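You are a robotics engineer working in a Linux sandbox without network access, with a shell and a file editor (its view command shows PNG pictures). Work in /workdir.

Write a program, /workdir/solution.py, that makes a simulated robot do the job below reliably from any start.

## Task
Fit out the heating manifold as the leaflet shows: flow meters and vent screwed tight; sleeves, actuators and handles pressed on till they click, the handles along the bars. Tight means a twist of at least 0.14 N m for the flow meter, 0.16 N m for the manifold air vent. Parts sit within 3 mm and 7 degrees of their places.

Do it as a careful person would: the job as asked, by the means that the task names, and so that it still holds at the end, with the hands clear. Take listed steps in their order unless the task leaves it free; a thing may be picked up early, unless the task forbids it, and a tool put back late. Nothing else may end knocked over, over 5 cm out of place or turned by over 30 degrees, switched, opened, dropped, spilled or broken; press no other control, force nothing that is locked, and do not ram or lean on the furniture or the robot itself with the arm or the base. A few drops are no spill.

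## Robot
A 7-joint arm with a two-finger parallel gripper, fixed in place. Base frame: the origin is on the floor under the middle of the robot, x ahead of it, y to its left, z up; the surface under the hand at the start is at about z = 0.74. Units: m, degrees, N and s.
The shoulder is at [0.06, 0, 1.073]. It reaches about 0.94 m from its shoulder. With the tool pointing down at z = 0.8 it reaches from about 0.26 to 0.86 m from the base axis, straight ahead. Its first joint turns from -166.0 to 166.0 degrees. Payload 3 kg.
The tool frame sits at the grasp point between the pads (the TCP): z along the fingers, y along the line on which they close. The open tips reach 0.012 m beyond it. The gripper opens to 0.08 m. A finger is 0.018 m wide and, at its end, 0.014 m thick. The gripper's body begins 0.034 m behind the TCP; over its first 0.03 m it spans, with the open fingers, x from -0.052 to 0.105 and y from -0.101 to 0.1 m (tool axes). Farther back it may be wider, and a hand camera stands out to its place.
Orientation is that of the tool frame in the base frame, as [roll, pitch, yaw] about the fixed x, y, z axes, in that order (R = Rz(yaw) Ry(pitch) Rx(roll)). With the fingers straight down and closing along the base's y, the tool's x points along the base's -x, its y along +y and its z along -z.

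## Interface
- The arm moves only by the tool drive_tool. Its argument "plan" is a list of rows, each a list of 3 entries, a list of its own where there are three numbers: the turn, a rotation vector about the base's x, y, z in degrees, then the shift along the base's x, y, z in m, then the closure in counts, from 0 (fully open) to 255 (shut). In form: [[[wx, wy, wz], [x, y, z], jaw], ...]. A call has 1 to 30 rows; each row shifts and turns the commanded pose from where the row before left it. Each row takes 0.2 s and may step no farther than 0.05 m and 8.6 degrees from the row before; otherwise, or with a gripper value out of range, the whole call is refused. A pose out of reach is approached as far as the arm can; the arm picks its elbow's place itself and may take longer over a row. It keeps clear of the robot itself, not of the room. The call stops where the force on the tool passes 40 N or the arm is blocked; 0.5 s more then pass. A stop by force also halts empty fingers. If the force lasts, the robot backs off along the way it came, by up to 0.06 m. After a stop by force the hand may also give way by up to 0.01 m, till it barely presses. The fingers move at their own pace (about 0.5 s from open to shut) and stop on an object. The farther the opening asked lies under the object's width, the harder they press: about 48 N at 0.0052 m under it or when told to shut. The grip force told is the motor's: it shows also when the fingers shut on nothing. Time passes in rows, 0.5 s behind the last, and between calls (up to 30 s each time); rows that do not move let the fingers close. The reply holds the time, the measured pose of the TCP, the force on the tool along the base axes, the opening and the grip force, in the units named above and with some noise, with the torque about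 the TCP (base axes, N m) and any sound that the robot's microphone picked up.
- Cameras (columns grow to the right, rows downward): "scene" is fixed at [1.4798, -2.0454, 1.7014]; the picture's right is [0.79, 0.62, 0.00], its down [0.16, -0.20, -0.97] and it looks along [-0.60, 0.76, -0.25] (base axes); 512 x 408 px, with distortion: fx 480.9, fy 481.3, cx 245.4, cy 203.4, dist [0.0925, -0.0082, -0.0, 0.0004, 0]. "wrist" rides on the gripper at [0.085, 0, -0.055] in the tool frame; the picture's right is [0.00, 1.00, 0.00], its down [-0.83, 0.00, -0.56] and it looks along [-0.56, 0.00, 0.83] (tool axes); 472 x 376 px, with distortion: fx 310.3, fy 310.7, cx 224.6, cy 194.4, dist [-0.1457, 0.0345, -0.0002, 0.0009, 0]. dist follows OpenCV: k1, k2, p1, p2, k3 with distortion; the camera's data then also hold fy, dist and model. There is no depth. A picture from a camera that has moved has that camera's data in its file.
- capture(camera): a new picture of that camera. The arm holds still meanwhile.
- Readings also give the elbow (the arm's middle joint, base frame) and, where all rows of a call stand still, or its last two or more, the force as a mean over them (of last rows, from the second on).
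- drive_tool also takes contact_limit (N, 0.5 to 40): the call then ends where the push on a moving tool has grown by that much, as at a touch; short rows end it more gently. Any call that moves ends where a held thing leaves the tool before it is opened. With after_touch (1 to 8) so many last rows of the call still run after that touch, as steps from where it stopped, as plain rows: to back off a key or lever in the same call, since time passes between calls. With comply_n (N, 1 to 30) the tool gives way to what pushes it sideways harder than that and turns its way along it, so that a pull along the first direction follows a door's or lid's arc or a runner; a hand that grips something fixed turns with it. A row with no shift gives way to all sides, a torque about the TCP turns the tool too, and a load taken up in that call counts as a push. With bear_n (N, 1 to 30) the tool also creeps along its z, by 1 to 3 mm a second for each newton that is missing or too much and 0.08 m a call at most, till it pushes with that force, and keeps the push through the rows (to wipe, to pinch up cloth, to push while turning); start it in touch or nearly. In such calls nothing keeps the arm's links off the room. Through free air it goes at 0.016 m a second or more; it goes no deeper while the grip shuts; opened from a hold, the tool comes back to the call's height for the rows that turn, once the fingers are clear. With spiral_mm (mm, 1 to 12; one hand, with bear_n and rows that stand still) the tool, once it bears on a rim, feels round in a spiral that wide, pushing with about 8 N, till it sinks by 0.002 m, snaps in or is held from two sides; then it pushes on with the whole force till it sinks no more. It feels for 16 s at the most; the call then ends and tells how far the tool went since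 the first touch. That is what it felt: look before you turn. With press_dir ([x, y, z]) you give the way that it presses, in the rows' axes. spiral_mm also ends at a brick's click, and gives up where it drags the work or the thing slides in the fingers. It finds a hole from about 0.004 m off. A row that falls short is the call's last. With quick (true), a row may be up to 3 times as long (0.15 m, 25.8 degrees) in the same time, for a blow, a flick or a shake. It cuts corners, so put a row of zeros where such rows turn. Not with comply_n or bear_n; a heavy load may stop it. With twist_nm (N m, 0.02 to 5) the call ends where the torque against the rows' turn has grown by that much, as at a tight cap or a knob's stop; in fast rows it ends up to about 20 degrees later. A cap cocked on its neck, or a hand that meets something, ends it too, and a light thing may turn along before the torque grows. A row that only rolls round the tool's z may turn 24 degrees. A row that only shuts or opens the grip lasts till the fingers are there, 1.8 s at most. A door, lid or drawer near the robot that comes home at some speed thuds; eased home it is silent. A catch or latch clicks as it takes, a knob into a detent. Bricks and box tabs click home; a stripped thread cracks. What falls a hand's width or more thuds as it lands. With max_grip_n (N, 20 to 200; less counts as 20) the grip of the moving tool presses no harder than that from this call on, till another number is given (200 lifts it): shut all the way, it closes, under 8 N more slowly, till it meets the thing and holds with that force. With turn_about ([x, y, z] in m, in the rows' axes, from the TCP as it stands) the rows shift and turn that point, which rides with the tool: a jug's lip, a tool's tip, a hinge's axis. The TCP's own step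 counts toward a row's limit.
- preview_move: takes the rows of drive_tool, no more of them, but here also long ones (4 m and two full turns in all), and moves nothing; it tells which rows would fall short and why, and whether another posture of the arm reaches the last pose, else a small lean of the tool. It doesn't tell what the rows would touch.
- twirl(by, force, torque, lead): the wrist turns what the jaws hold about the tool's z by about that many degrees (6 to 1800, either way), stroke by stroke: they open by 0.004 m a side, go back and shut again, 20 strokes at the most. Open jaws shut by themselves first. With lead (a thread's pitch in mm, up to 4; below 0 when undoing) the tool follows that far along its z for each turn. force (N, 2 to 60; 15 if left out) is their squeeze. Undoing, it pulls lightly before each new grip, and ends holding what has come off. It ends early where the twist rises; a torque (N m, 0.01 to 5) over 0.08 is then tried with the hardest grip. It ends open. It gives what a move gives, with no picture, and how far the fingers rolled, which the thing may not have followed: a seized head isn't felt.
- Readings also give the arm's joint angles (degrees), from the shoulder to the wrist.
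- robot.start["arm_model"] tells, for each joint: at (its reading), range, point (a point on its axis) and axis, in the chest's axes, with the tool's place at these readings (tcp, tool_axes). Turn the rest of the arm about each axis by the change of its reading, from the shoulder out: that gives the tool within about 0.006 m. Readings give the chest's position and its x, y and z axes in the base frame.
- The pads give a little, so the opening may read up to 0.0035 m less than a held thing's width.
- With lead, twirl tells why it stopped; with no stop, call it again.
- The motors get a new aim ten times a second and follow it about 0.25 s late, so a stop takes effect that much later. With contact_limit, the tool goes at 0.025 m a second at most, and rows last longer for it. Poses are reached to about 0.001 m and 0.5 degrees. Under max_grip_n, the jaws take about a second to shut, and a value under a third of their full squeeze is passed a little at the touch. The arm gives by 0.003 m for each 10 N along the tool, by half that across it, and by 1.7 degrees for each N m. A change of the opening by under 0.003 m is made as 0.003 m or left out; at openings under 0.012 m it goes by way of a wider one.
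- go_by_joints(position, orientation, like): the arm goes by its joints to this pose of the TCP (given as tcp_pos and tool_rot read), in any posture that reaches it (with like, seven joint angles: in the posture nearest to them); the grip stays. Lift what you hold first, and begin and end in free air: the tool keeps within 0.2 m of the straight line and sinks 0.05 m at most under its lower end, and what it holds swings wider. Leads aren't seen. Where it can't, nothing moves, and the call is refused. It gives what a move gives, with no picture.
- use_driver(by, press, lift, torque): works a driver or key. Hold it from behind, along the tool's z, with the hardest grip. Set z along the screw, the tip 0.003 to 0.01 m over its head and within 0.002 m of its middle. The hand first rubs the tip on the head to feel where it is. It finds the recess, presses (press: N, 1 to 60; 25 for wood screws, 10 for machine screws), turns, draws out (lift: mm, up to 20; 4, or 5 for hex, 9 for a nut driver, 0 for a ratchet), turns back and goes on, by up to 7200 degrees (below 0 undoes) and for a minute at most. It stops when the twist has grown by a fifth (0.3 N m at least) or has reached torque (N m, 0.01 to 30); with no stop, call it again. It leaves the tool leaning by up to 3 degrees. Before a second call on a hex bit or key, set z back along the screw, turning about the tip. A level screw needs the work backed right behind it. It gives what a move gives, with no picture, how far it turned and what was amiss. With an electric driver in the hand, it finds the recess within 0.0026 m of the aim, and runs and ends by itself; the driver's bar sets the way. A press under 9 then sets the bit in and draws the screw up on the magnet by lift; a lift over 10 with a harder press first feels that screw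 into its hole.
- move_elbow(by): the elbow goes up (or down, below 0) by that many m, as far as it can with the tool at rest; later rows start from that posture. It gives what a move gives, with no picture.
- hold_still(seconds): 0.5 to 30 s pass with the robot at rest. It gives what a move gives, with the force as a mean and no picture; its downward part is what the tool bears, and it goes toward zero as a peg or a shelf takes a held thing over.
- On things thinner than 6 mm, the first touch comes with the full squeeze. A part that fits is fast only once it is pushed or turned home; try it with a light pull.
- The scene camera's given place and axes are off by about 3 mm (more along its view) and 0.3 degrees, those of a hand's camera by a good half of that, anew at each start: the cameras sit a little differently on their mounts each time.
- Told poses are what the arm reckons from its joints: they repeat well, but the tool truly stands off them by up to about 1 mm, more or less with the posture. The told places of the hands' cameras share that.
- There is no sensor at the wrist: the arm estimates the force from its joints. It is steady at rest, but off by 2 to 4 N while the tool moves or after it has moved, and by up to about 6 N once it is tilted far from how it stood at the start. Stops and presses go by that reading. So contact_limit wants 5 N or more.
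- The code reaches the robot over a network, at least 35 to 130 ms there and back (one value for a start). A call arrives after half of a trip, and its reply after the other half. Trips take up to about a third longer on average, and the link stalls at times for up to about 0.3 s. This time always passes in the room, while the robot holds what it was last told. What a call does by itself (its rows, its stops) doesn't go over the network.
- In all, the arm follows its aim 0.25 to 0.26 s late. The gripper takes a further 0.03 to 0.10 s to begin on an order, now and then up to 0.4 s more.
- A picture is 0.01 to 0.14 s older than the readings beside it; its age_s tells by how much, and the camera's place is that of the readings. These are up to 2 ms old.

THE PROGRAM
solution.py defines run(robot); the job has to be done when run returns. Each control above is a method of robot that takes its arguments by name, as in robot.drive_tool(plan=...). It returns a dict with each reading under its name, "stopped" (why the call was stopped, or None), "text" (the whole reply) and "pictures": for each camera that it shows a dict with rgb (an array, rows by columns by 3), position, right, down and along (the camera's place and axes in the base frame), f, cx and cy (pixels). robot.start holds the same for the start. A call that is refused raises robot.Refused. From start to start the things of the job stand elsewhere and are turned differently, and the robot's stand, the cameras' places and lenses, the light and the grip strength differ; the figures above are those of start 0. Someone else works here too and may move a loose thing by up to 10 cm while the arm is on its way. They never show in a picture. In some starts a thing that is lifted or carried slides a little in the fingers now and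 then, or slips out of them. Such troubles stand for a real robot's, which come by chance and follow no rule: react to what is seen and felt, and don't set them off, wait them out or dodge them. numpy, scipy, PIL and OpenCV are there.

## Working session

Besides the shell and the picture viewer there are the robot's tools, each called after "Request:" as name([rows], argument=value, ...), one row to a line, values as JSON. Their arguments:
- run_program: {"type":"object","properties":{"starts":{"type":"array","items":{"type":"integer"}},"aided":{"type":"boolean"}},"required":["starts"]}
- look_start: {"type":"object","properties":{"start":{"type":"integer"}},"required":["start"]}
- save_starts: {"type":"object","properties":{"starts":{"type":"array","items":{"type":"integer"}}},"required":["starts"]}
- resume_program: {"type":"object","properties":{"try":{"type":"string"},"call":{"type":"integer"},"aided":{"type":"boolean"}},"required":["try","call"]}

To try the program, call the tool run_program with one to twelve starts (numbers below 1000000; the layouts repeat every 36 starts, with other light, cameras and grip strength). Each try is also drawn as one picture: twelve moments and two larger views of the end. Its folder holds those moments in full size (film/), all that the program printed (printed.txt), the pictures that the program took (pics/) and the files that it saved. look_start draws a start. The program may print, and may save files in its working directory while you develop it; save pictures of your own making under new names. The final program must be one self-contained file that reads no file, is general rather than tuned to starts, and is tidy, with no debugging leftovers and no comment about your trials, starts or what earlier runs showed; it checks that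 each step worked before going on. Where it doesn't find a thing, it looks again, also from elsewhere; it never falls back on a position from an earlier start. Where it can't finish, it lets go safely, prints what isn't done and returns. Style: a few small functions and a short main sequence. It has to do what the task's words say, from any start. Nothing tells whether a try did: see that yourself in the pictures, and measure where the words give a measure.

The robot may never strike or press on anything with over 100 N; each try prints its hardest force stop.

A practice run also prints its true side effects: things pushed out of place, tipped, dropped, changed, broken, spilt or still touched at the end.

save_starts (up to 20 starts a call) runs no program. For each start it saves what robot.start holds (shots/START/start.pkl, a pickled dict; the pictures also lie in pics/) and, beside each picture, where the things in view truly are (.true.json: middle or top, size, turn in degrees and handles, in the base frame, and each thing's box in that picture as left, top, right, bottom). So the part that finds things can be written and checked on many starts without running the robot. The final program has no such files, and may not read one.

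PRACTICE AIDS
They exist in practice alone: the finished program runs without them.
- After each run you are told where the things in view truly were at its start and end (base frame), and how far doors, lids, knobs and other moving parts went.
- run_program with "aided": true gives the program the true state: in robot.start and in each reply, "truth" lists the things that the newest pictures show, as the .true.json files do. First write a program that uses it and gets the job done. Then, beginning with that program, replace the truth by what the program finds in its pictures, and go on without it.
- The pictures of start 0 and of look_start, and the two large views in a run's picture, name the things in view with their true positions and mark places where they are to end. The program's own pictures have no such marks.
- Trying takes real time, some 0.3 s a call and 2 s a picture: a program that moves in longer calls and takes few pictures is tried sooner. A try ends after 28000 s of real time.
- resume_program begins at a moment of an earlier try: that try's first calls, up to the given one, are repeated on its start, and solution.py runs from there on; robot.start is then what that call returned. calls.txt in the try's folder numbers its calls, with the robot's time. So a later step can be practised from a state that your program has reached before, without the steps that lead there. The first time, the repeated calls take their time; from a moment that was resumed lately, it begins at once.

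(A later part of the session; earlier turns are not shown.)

View /tmp/m_wrist.png

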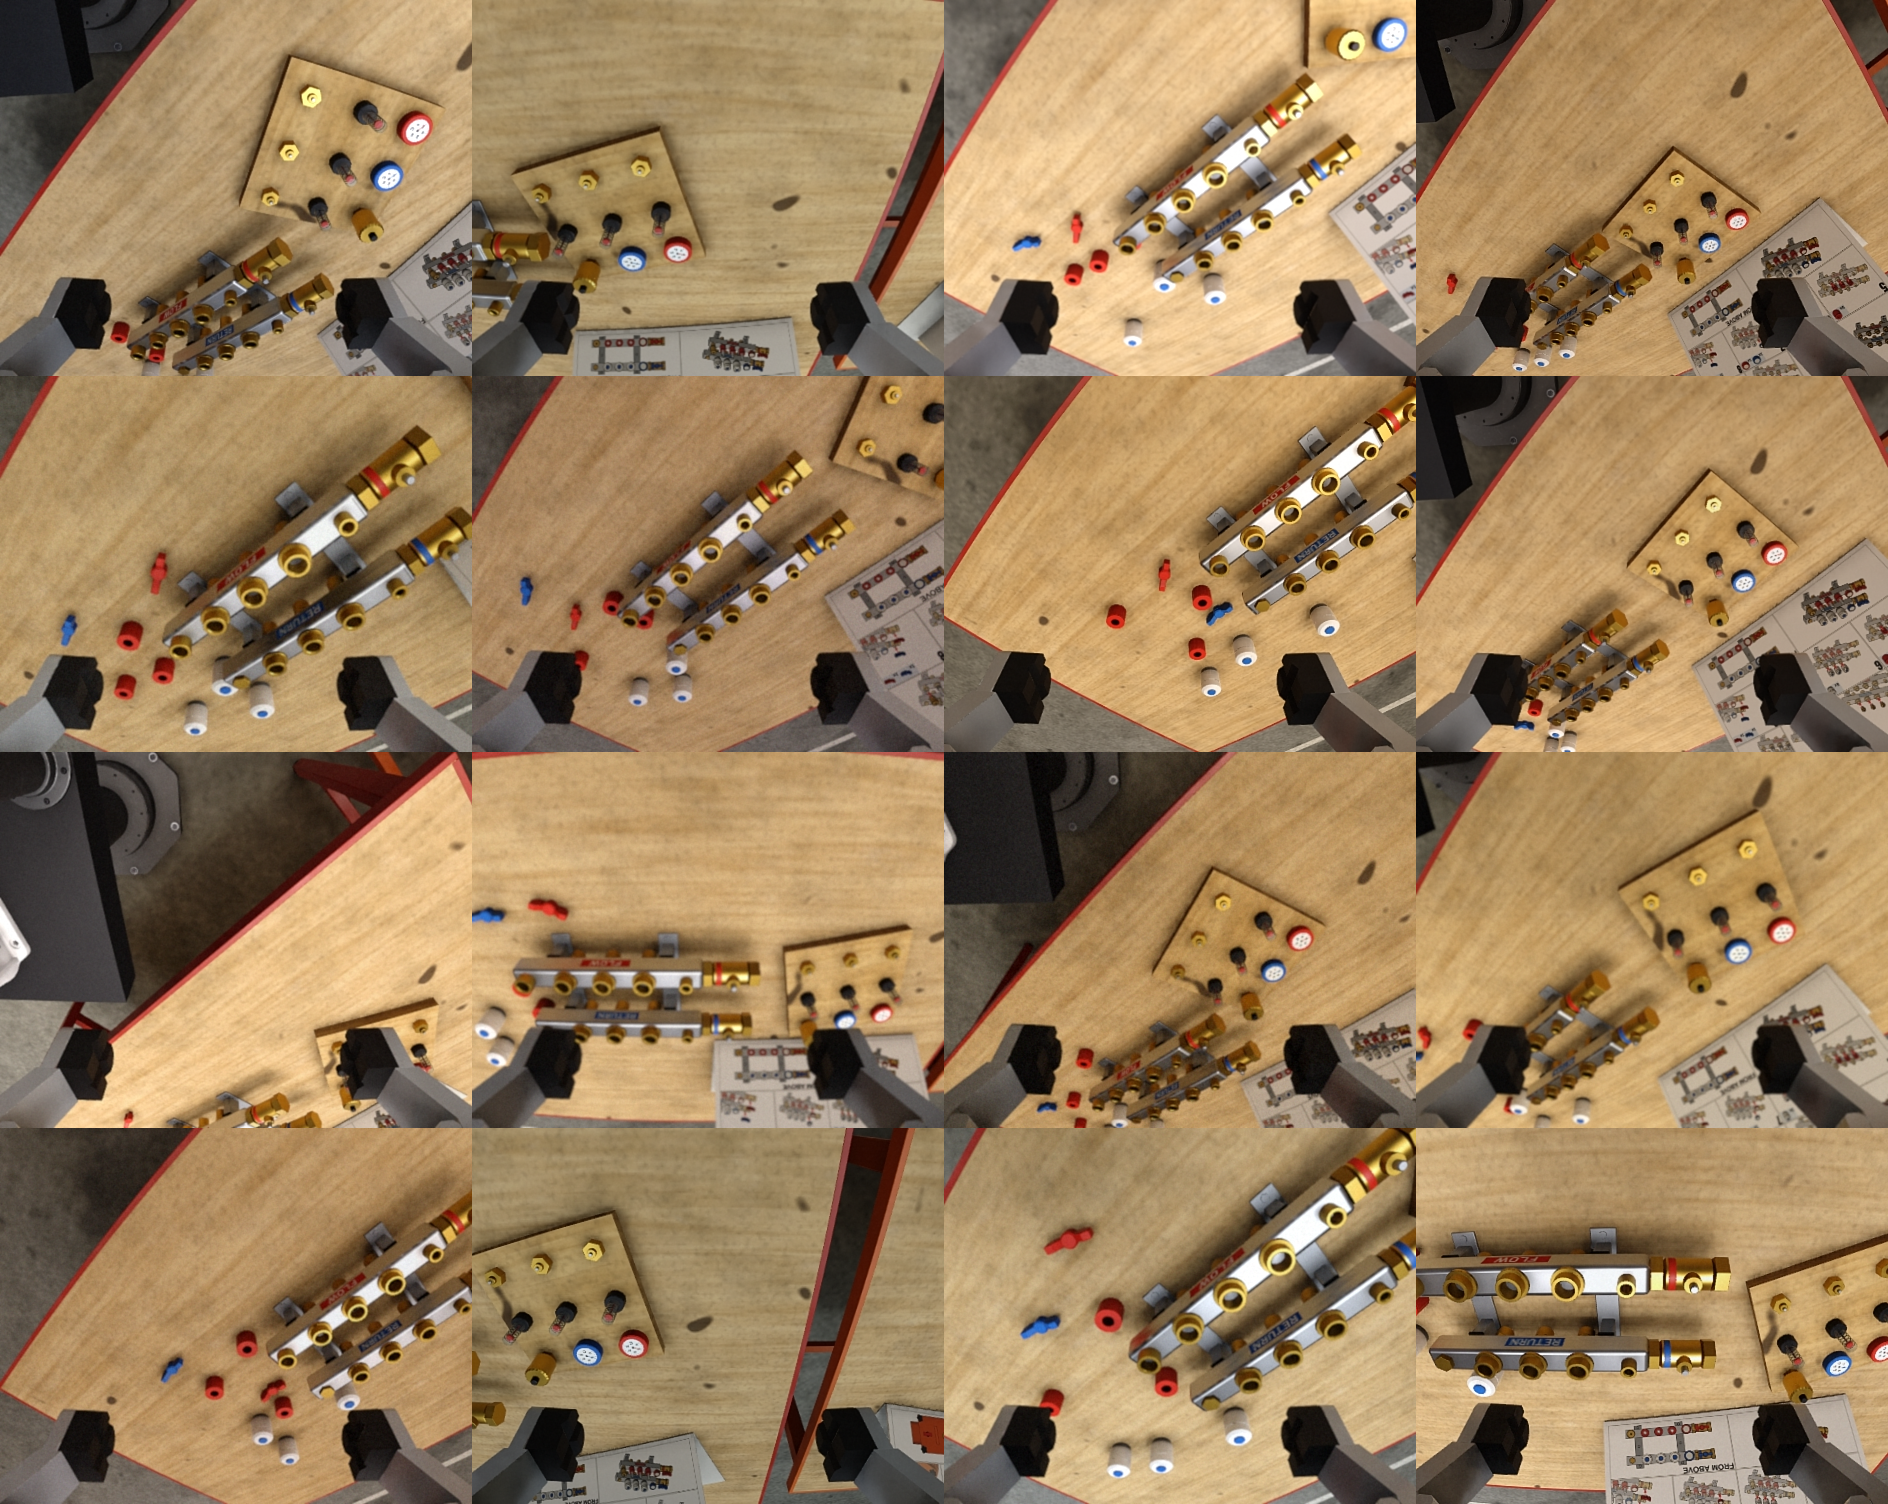

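View /tmp/m_scene.png

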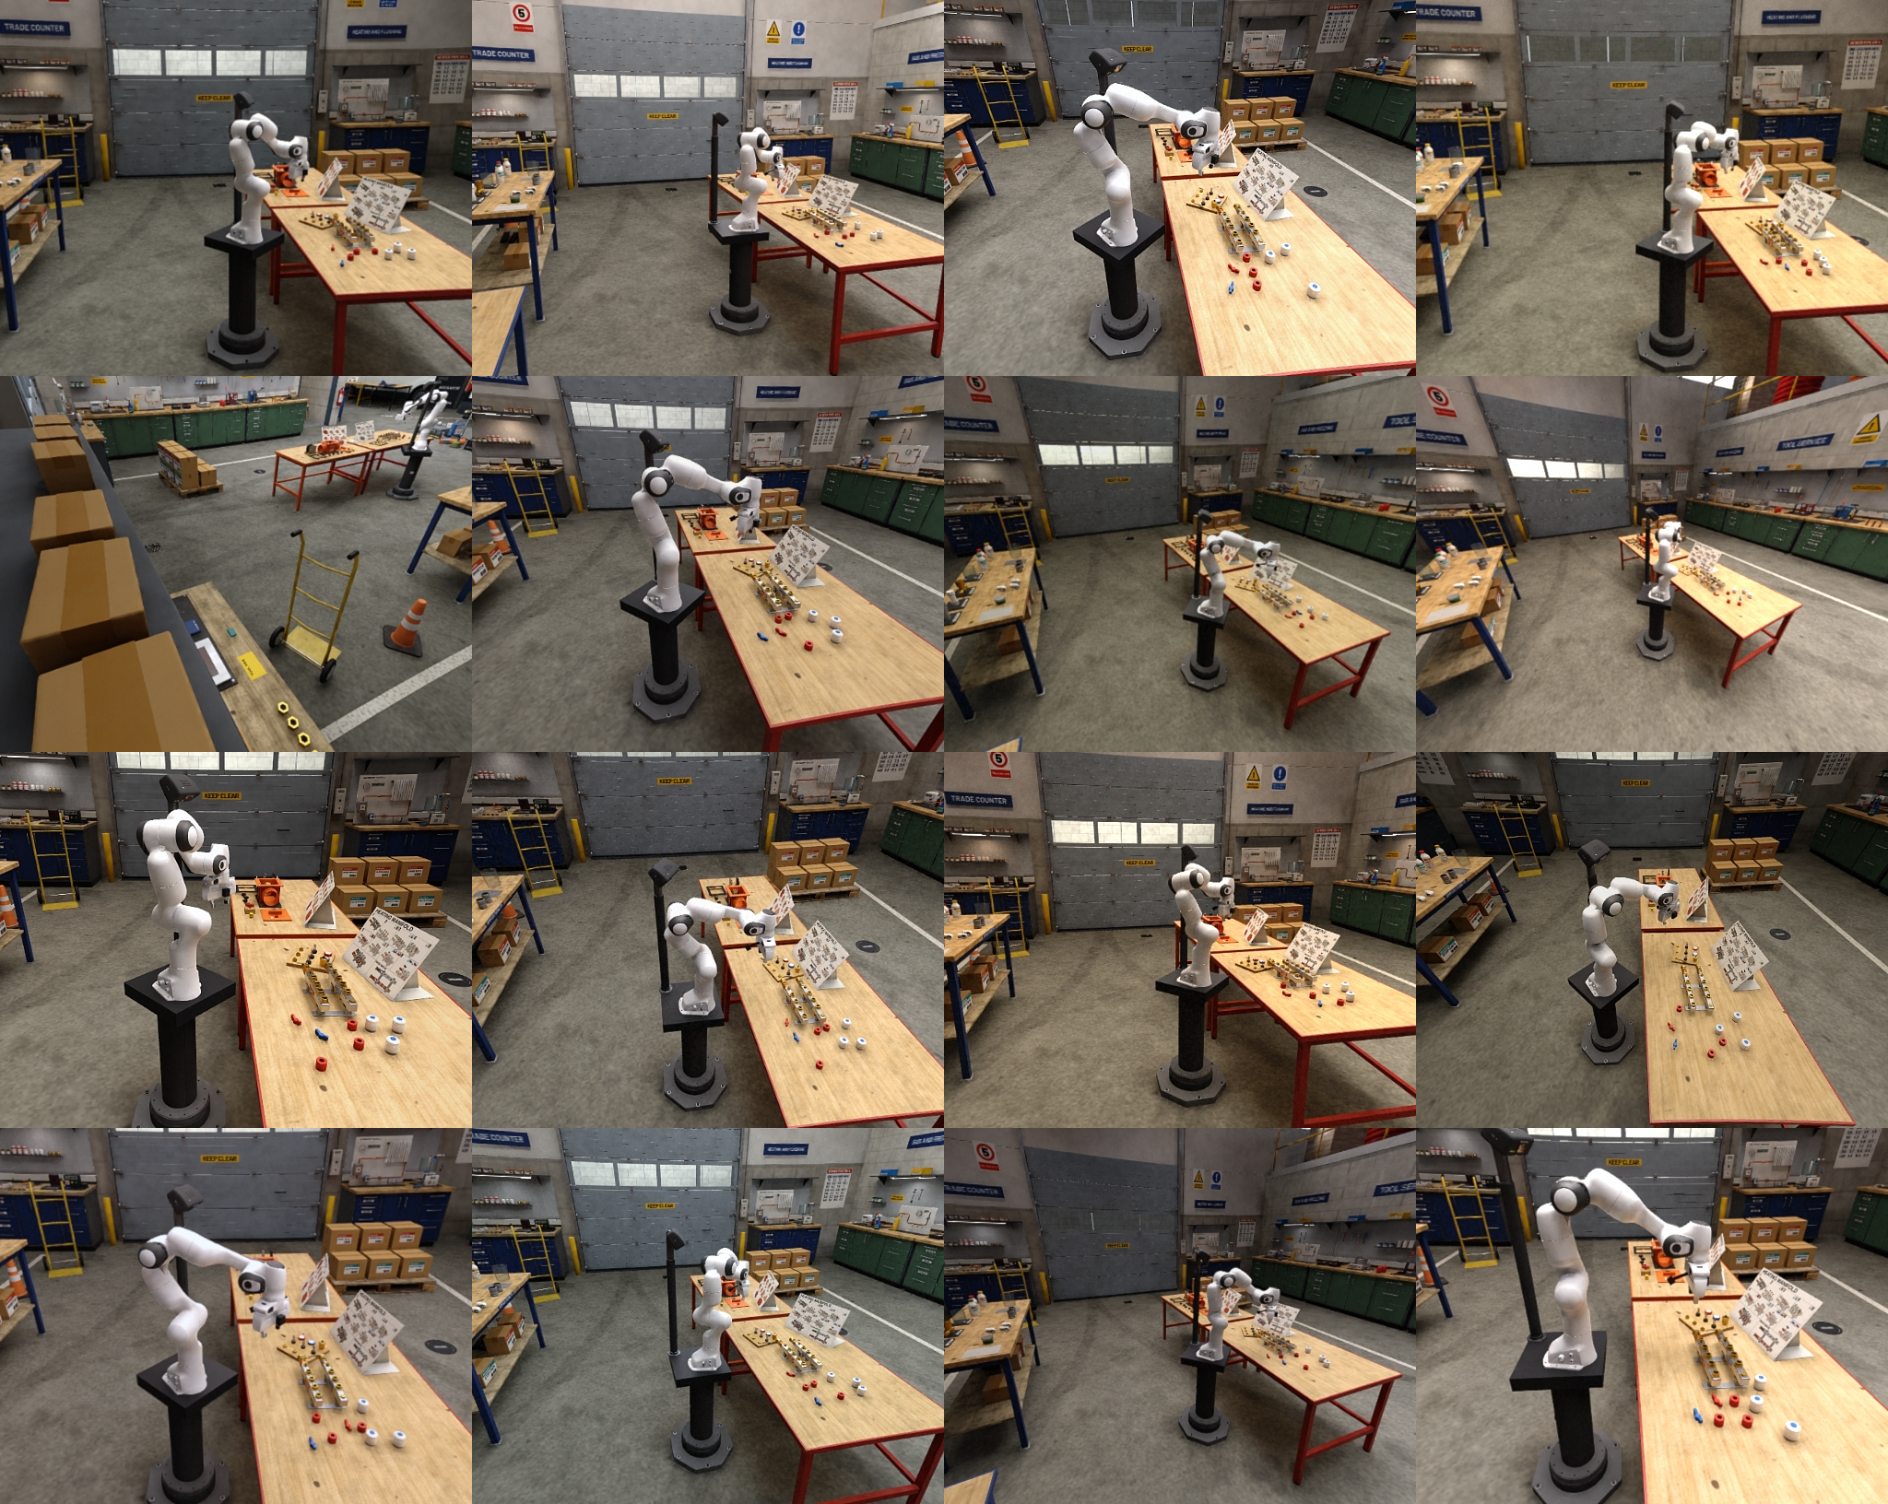

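```bash
mkdir -p /workdir/dev; cd /workdir; cat > dev/cam.py <<'E'
import numpy as np, cv2, json, pickle
def load(png):
    p=json.load(open(png[:-4]+'.json'))
    for k in ('position','right','down','along','dist'): p[k]=np.array(p[k],float)
    p['rgb']=cv2.imread(png)[:,:,::-1].copy()
    return p
def K(p): return np.array([[p['f'],0,p['cx']],[0,p['fy'],p['cy']],[0,0,1.]])
def Rm(p): return np.array([p['right'],p['down'],p['along']])
def rays(p,uv):
    uv=np.asarray(uv,float).reshape(-1,1,2)
    n=cv2.undistortPointsIter(uv,K(p),p['dist'],None,None,(3,50,1e-9)).reshape(-1,2)
    return np.c_[n,np.ones(len(n))]@Rm(p)
def onz(p,uv,z):
    d=rays(p,uv); t=(z-p['position'][2])/d[:,2]
    return p['position']+d*t[:,None]
def proj(p,X):
    X=np.asarray(X,float); q=(X-p['position'])@Rm(p).T
    x=q[...,0]/q[...,2]; y=q[...,1]/q[...,2]; r=x*x+y*y; k1,k2,p1,p2,k3=p['dist']
    s=1+k1*r+k2*r*r+k3*r**3
    return np.stack([p['f']*(x*s+2*p1*x*y+p2*(r+2*x*x))+p['cx'],p['fy']*(y*s+p1*(r+2*y*y)+2*p2*x*y)+p['cy']],-1)
def tri(ps,uvs):
    A=np.zeros((3,3));b=np.zeros(3)
    for p,uv in zip(ps,uvs):
        d=rays(p,uv)[0];d/=np.linalg.norm(d);M=np.eye(3)-np.outer(d,d);A+=M;b+=M@p['position']
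    return np.linalg.solve(A,b)
def big(png,out,s=3,box=None):
    im=cv2.imread(png)
    if box: im=im[box[1]:box[3],box[0]:box[2]]
    cv2.imwrite(out,cv2.resize(im,None,fx=s,fy=s,interpolation=cv2.INTER_CUBIC))
E
python3 -c "
import sys;sys.path.insert(0,'dev')
from cam import *
big('shots/15/pics/000_wrist.png','/tmp/a.png')
big('shots/15/pics/000_scene.png','/tmp/b.png',5,(250,80,480,330))
p=load('shots/15/pics/000_wrist.png')
print(onz(p,[[190,292],[432,268]],0.745))
"
```

```text
[[ 0.88082458 -0.06497319  0.745     ]
 [ 0.83262981  0.35081672  0.745     ]]
```

View /tmp/a.png

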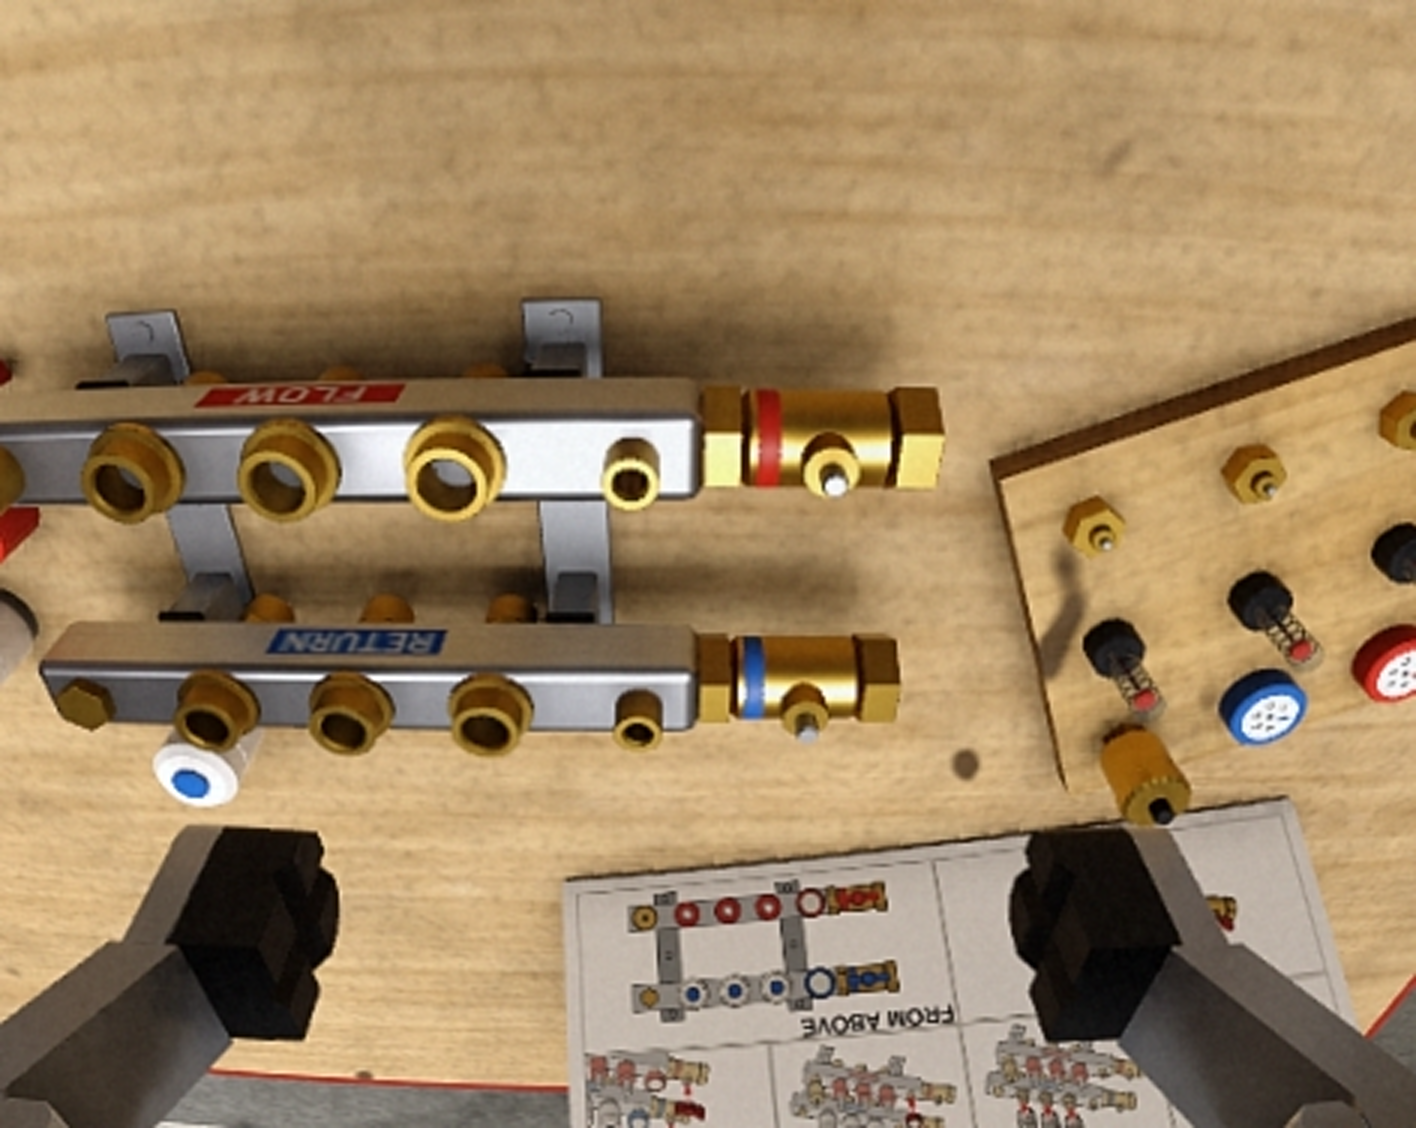

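View /tmp/b.png

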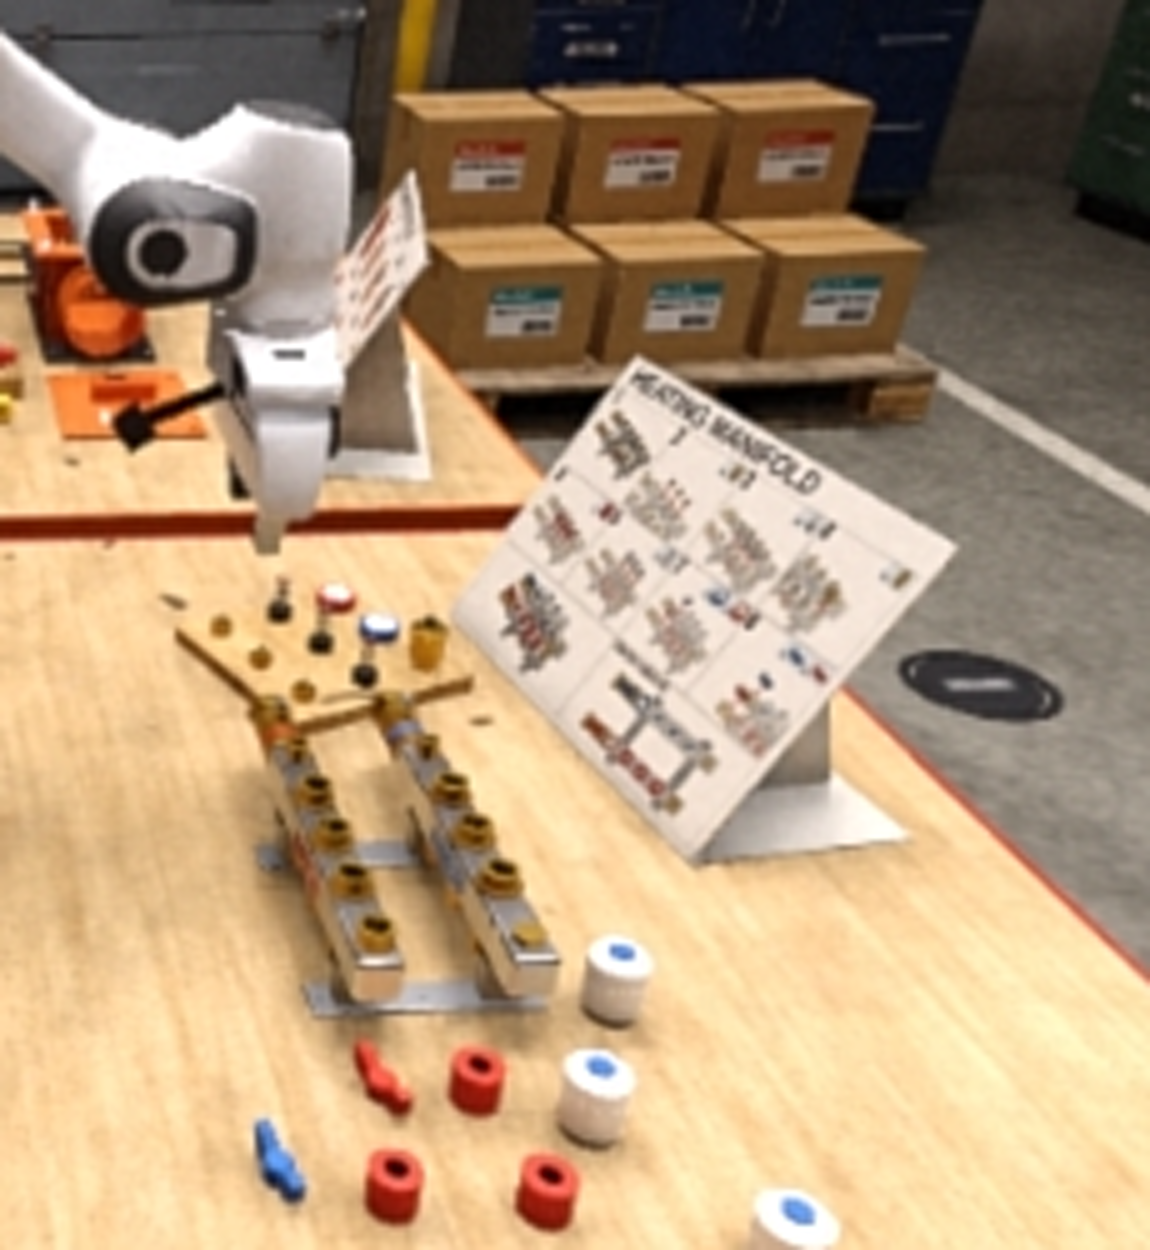

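```bash
cd /workdir; cat > dev/base.py <<'E'
import numpy as np, cv2, json
from scipy.spatial.transform import Rotation as Rot
class Arm:
    def __init__(s,robot):
        s.r=robot; s.take(robot.start); s.p=np.array(robot.start['tcp_pos']); s.R=s.rot(); s.jaw=0
    def rot(s): return Rot.from_euler('xyz',s.last['tool_rot'],degrees=True)
    def take(s,rep): s.last=rep; return rep
    def show(s,tag=''):
        print('--',tag); print(s.last['text'])
    def go(s,p,R=None,jaw=None,step=0.04,**kw):
        R=s.R if R is None else R
        if jaw is not None: s.jaw=jaw
        d=np.array(p)-s.p; w=(R*s.R.inv()).as_rotvec(degrees=True)
        n=int(max(1,np.ceil(np.linalg.norm(d)/step),np.ceil(np.linalg.norm(w)/8)))
        rows=[[list(w/n),list(d/n),s.jaw]]*n
        for i in range(0,n,30): s.take(s.r.drive_tool(plan=rows[i:i+30],**kw))
        s.p=np.array(p,float); s.R=R
        return s.last
def down(yaw,tilt=0):
    return Rot.from_euler('z',yaw,degrees=True)*Rot.from_euler('y',-tilt,degrees=True)*Rot.from_euler('xyz',[180,0,180],degrees=True)
CAM=np.array([0.085,0,-0.055]); AL=np.array([-0.562,0,0.827])
def view(target,dist,R):
    return np.array(target)-R.apply(AL)*dist-R.apply(CAM)
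E
cat dev/base.py > solution.py; cat >> solution.py <<'E'
def run(robot):
    a=Arm(robot)
    a.show('start'); print(robot.start.keys()); print(robot.start.get('truth'))
    a.go([0.55,0.1,1.1]); a.show('up'); print({k:v for k,v in a.last.items() if k not in('pictures','text')}, a.last['pictures'].keys())
    R=down(6.6,22)
    b0=np.array([0.857,0.143,0.745]); u=np.array([-0.115,0.993,0]); n=np.array([0.993,0.115,0]); v=n*0.5+np.array([0,0,0.866])
    a.go(view(b0+v*0.2,0.36,R),R); a.show('all'); robot.capture(camera='wrist')
    for h in (0.26,0.17):
        for s in (0.15,0.05,-0.05,-0.15):
            a.go(view(b0+v*h+u*s,0.21,R),R); a.show(f'{h} {s}'); r=robot.capture(camera='wrist')
    print(r['text']); print({k:v for k,v in r.items() if k not in('pictures','text')})
E
```

```text
(no output)
```

Request:
run_program(starts=[15], aided=true)

```text
start 15: the program ran to its end; ended at 15 s after 19 calls; force stops 0; side effects: none; picture: runs/003_start15/film.png
truly, at the start (base frame, m): valve insert middle [0.586, 0.293, 0.761], turned -68.0 degrees; valve insert middle [0.612, 0.23, 0.761], turned -51.0 degrees; valve insert middle [0.637, 0.167, 0.761], turned -34.0 degrees; red thermometer middle [0.712, 0.345, 0.757], turned -68.0 degrees; blue thermometer middle [0.738, 0.282, 0.757], turned -68.0 degrees; valve actuator middle [0.759, -0.232, 0.767], turned -120.0 degrees; flow meter middle [0.649, 0.319, 0.777], turned -68.0 degrees; locking sleeve middle [0.638, -0.31, 0.755], turned -90.0 degrees; valve actuator middle [0.702, -0.339, 0.767], turned -124.0 degrees; flow meter middle [0.675, 0.256, 0.777], turned -68.0 degrees; locking sleeve middle [0.56, -0.394, 0.755], turned -72.0 degrees; valve actuator middle [0.766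, -0.452, 0.767], turned -59.0 degrees; flow meter middle [0.7, 0.193, 0.777], turned -68.0 degrees; locking sleeve middle [0.65, -0.402, 0.755], turned -85.0 degrees; manifold air vent middle [0.763, 0.219, 0.778], turned -68.0 degrees; red butterfly handle middle [0.579, -0.304, 0.751], turned -73.0 degrees
truly, at the end (base frame, m): valve insert middle [0.612, 0.23, 0.761], turned -51.0 degrees; valve insert middle [0.637, 0.167, 0.761], turned -34.0 degrees; red thermometer middle [0.712, 0.345, 0.757], turned -68.0 degrees; blue thermometer middle [0.738, 0.282, 0.757], turned -68.0 degrees; valve actuator middle [0.759, -0.232, 0.767], turned -120.0 degrees; flow meter middle [0.649, 0.319, 0.777], turned -68.0 degrees; locking sleeve middle [0.638, -0.31, 0.755], turned -90.0 degrees; valve actuator middle [0.702, -0.339, 0.767], turned -124.0 degrees; flow meter middle [0.675, 0.256, 0.777], turned -68.0 degrees; locking sleeve middle [0.56, -0.394, 0.755], turned -72.0 degrees; valve actuator middle [0.766, -0.452, 0.767], turned -59.0 degrees; flow meter middle [0.7, 0.193, 0.777], turned -68.0 degrees; locking sleeve middle [0.65, -0.402, 0.755], turned -85.0 degrees; manifold air vent middle [0.763, 0.219, 0.778], turned -68.0 degrees; red butterfly handle middle [0.579, -0.304, 0.751], turned -73.0 degrees; blue butterfly handle middle [0.495, -0.371, 0.751], turned -78.0 degrees
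hest position: [0.0001, 0.0003, 1.0728]
chest axes: [[1.0, 0.0, 0.0], [0.0, 1.0, -0.0001], [0.0, 0.0001, 1.0]]
taken
{'stopped': None, 'taken': '', 'truth': [{'name': 'valve insert', 'centre': [0.612, 0.23, 0.761], 'size': [0.024, 0.02, 0.036], 'yaw': -51.0, 'tilt': 0, 'foot_top_z': [0.743, 0.779]}, {'name': 'valve insert', 'centre': [0.637, 0.167, 0.761], 'size': [0.024, 0.02, 0.036], 'yaw': -34.0, 'tilt': 0, 'foot_top_z': [0.743, 0.779]}, {'name': 'red thermometer', 'centre': [0.712, 0.345, 0.757], 'size': [0.039, 0.039, 0.029], 'yaw': -68.0, 'tilt': 0, 'foot_top_z': [0.743, 0.772]}, {'name': 'blue thermometer', 'centre': [0.738, 0.282, 0.757], 'size': [0.039, 0.039, 0.029], 'yaw': -68.0, 'tilt': 0, 'foot_top_z': [0.743, 0.772]}, {'name': 'valve actuator', 'centre': [0.759, -0.232, 0.767], 'size': [0.041, 0.041, 0.055], 'yaw': -120.0, 'tilt': 0, 'foot_top_z': [0.74, 0.795]}, {'name': 'flow meter', 'centre': [0.649, 0.319, 0.777], 'size': [0.025, 0.025, 0.062], 'yaw': -68.0, 'tilt': 0, 'foot_top_z': [0.746, 0.808]}, {'name': 'locking sleeve', 'centre': [0.638, -0.31, 0.755], 'size': [0.034, 0.034, 0.03], 'yaw': -90.0, 'tilt': 0, 'foot_top_z': [0.74, 0.77]}, {'name': 'valve actuator', 'centre': [0.702, -0.339, 0.767], 'size': [0.041, 0.041, 0.055], 'yaw': -124.0, 'tilt': 0, 'foot_top_z': [0.74, 0.795]}, {'name': 'flow meter', 'centre': [0.675, 0.256, 0.777], 'size': [0.025, 0.025, 0.062], 'yaw': -68.0, 'tilt': 0, 'foot_top_z': [0.746, 0.808]}, {'name': 'locking sleeve', 'centre': [0.56, -0.394, 0.755], 'size': [0.034, 0.034, 0.03], 'yaw': -72.0, 'tilt': 0, 'foot_top_z': [0.74, 0.77]}, {'name': 'valve actuator', 'centre': [0.766, -0.452, 0.767], 'size': [0.041, 0.041, 0.055], 'yaw': -59.0, 'tilt': 0, 'foot_top_z': [0.74, 0.795]}, {'name': 'flow meter', 'centre': [0.7, 0.193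, 0.777], 'size': [0.025, 0.025, 0.062], 'yaw': -68.0, 'tilt': 0, 'foot_top_z': [0.746, 0.808]}, {'name': 'locking sleeve', 'centre': [0.65, -0.402, 0.755], 'size': [0.034, 0.034, 0.03], 'yaw': -85.0, 'tilt': 0, 'foot_top_z': [0.74, 0.77]}, {'name': 'manifold air vent', 'centre': [0.763, 0.219, 0.778], 'size': [0.034, 0.034, 0.065], 'yaw': -68.0, 'tilt': 0, 'foot_top_z': [0.746, 0.811]}, {'name': 'red butterfly handle', 'centre': [0.579, -0.304, 0.751], 'size': [0.056, 0.02, 0.022], 'yaw': -73.0, 'tilt': 0, 'foot_top_z': [0.74, 0.762]}, {'name': 'blue butterfly handle', 'centre': [0.495, -0.371, 0.751], 'size': [0.056, 0.02, 0.022], 'yaw': -78.0, 'tilt': 0, 'foot_top_z': [0.74, 0.762]}]}
```

```bash
cd /workdir; ls runs/003_start15 runs/003_start15/pics; cat runs/003_start15/calls.txt | cut -c1-200; cut -c1-400 runs/003_start15/printed.txt | head -70; python3 -c "
import cv2,glob,numpy as np
fs=sorted(glob.glob('runs/003_start15/pics/*wrist.png'));print(fs)
ims=[cv2.imread(f)[::-1,::-1] for f in fs[-9:]]
cv2.imwrite('/tmp/a.png',cv2.resize(ims[0],None,fx=3,fy=3,interpolation=cv2.INTER_CUBIC))
cv2.imwrite('/tmp/b.png',np.vstack([np.hstack(ims[1:5]),np.hstack(ims[5:9])]))
"
```

```text
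runs/003_start15:
calls.txt
film
film.png
pics
printed.txt
solution.py

runs/003_start15/pics:
000_scene.json
000_scene.png
000_wrist.json
000_wrist.png
003_wrist.json
003_wrist.png
006_wrist.json
006_wrist.png
008_wrist.json
008_wrist.png
010_wrist.json
010_wrist.png
012_wrist.json
012_wrist.png
015_wrist.json
015_wrist.png
017_wrist.json
017_wrist.png
019_wrist.json
019_wrist.png
021_wrist.json
021_wrist.png
1 1.4 s drive_tool
2 3.1 s drive_tool
3 3.1 s capture
4 5.2 s drive_tool
5 5.2 s capture
6 6.5 s drive_tool
7 6.6 s capture
8 7.7 s drive_tool
9 7.8 s capture
10 8.9 s drive_tool
11 9.0 s capture
12 11.1 s drive_tool
13 11.2 s capture
14 12.3 s drive_tool
15 12.3 s capture
16 13.5 s drive_tool
17 13.5 s capture
18 14.7 s drive_tool
19 14.7 s capture
-- start
clock: 0.0
tcp_pos: [0.5334, -0.0045, 1.0286]
tool_rot: [-180.0, 0.0, 180.0]
wrist_force: [0.0, 0.0, 0.0]
wrist_torque: [0.0, 0.0, 0.0]
opening: 0.08
grasp_force: 0.1
joint angles: [-0.7, -9.7, 0.2, 136.3, 0.0, 53.4, -0.6]
elbow: [0.0879, 0.0001, 1.3982]
chest position: [0.0001, 0.0002, 1.0728]
chest axes: [[1.0, -0.0004, 0.0], [0.0004, 1.0, 0.0], [0.0, 0.0, 1.0]]
dict_keys(['stopped', 'text', 'clock', 'tcp_pos', 'tool_rot', 'wrist_force', 'wrist_torque', 'opening', 'grasp_force', 'joint angles', 'elbow', 'chest position', 'chest axes', 'truth', 'pictures', 'arm_model'])
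[{'name': 'valve insert', 'centre': [0.586, 0.293, 0.761], 'size': [0.024, 0.02, 0.036], 'yaw': -68.0, 'tilt': 0, 'foot_top_z': [0.743, 0.779]}, {'name': 'valve insert', 'centre': [0.612, 0.23, 0.761], 'size': [0.024, 0.02, 0.036], 'yaw': -51.0, 'tilt': 0, 'foot_top_z': [0.743, 0.779]}, {'name': 'valve insert', 'centre': [0.637, 0.167, 0.761], 'size': [0.024, 0.02, 0.036], 'yaw': -34.0, 'tilt': 0,
-- up
clock: 1.4
tcp_pos: [0.5507, 0.1002, 1.1002]
tool_rot: [-179.9, 0.0, 179.9]
wrist_force: [-0.5, -0.8, -1.2]
wrist_torque: [0.1, -0.17, -0.09]
opening: 0.08
grasp_force: 0.1
joint angles: [4.3, -9.3, 6.9, 124.7, 1.1, 64.6, 10.7]
elbow: [0.0888, 0.012, 1.3979]
joints allow a turn about the tool's z of: [110.0, -220.0]
chest position: [0.0001, 0.0002, 1.0728]
chest axes: [[1.0, 0.0, 0.0], [0.0, 1.0, 0.0], [0.0, 0.0, 1.0]]
{'stopped': None, 'clock': 1.4, 'tcp_pos': [0.5507, 0.1002, 1.1002], 'tool_rot': [-179.9, 0.0, 179.9], 'wrist_force': [-0.5, -0.8, -1.2], 'wrist_torque': [0.1, -0.17, -0.09], 'opening': 0.08, 'grasp_force': 0.1, 'joint angles': [4.3, -9.3, 6.9, 124.7, 1.1, 64.6, 10.7], 'elbow': [0.0888, 0.012, 1.3979], "joints allow a turn about the tool's z of": [110.0, -220.0], 'chest position': [0.0001, 0.0002,
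-- all
clock: 3.1
tcp_pos: [0.7589, 0.1318, 1.0996]
tool_rot: [179.9, 21.8, -173.4]
wrist_force: [-0.3, 0.3, 0.5]
wrist_torque: [0.01, 0.01, -0.28]
opening: 0.08
grasp_force: 0.0
joint angles: [4.7, 17.0, 6.9, 98.7, -5.1, 42.8, 7.4]
elbow: [0.2299, 0.024, 1.351]
joints allow a turn about the tool's z of: [120.0, -240.0]
chest position: [0.0001, 0.0002, 1.0728]
chest axes: [[1.0, 0.0, 0.0], [0.0, 1.0, 0.0], [0.0, 0.0, 1.0]]
-- 0.26 0.15
clock: 5.2
tcp_pos: [0.8737, 0.2746, 1.0725]
tool_rot: [179.8, 21.9, -173.4]
wrist_force: [-0.3, 1.2, 0.7]
wrist_torque: [-0.1, 0.01, -0.13]
opening: 0.08
grasp_force: 0.1
joint angles: [18.3, 63.1, 4.8, 25.9, -9.6, 69.9, 14.7]
elbow: [0.3611, 0.1071, 1.143]
out of reach, approached as far as the arm can: row 6 (row 6: the arm is stretched; short by 0.032 m and 0.0 degrees)
joints allow a turn about the tool's z of: [110.0, -220.0]
chest position: [0.0001, 0.0002, 1.0728]
chest axes: [[1.0, 0.0, 0.0], [0.0, 1.0, 0.0], [0.0, 0.0, 1.0]]
-- 0.26 0.05
clock: 6.5
tcp_pos: [0.8853, 0.1752, 1.0726]
tool_rot: [179.7, 21.9, -173.4]
wrist_force: [-0.6, 0.9, -0.9]
wrist_torque: [0.06, -0.2, -0.21]
opening: 0.08
grasp_force: 0.0
joint angles: [11.2, 48.9, 2.2, 51.2, -4.1, 58.1, 7.1]
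elbow: [0.346, 0.0601, 1.218]
joints allow a turn about the tool's z of: [120.0, -230.0]
chest position: [0.0001, 0.0002, 1.0728]
chest axes: [[1.0, 0.0, 0.0], [0.0, 1.0, 0.0], [0.0, 0.0, 1.0]]
-- 0.26 -0.05
clock: 7.7
['runs/003_start15/pics/000_wrist.png', 'runs/003_start15/pics/003_wrist.png', 'runs/003_start15/pics/006_wrist.png', 'runs/003_start15/pics/008_wrist.png', 'runs/003_start15/pics/010_wrist.png', 'runs/003_start15/pics/012_wrist.png', 'runs/003_start15/pics/015_wrist.png', 'runs/003_start15/pics/017_wrist.png', 'runs/003_start15/pics/019_wrist.png', 'runs/003_start15/pics/021_wrist.png']
```

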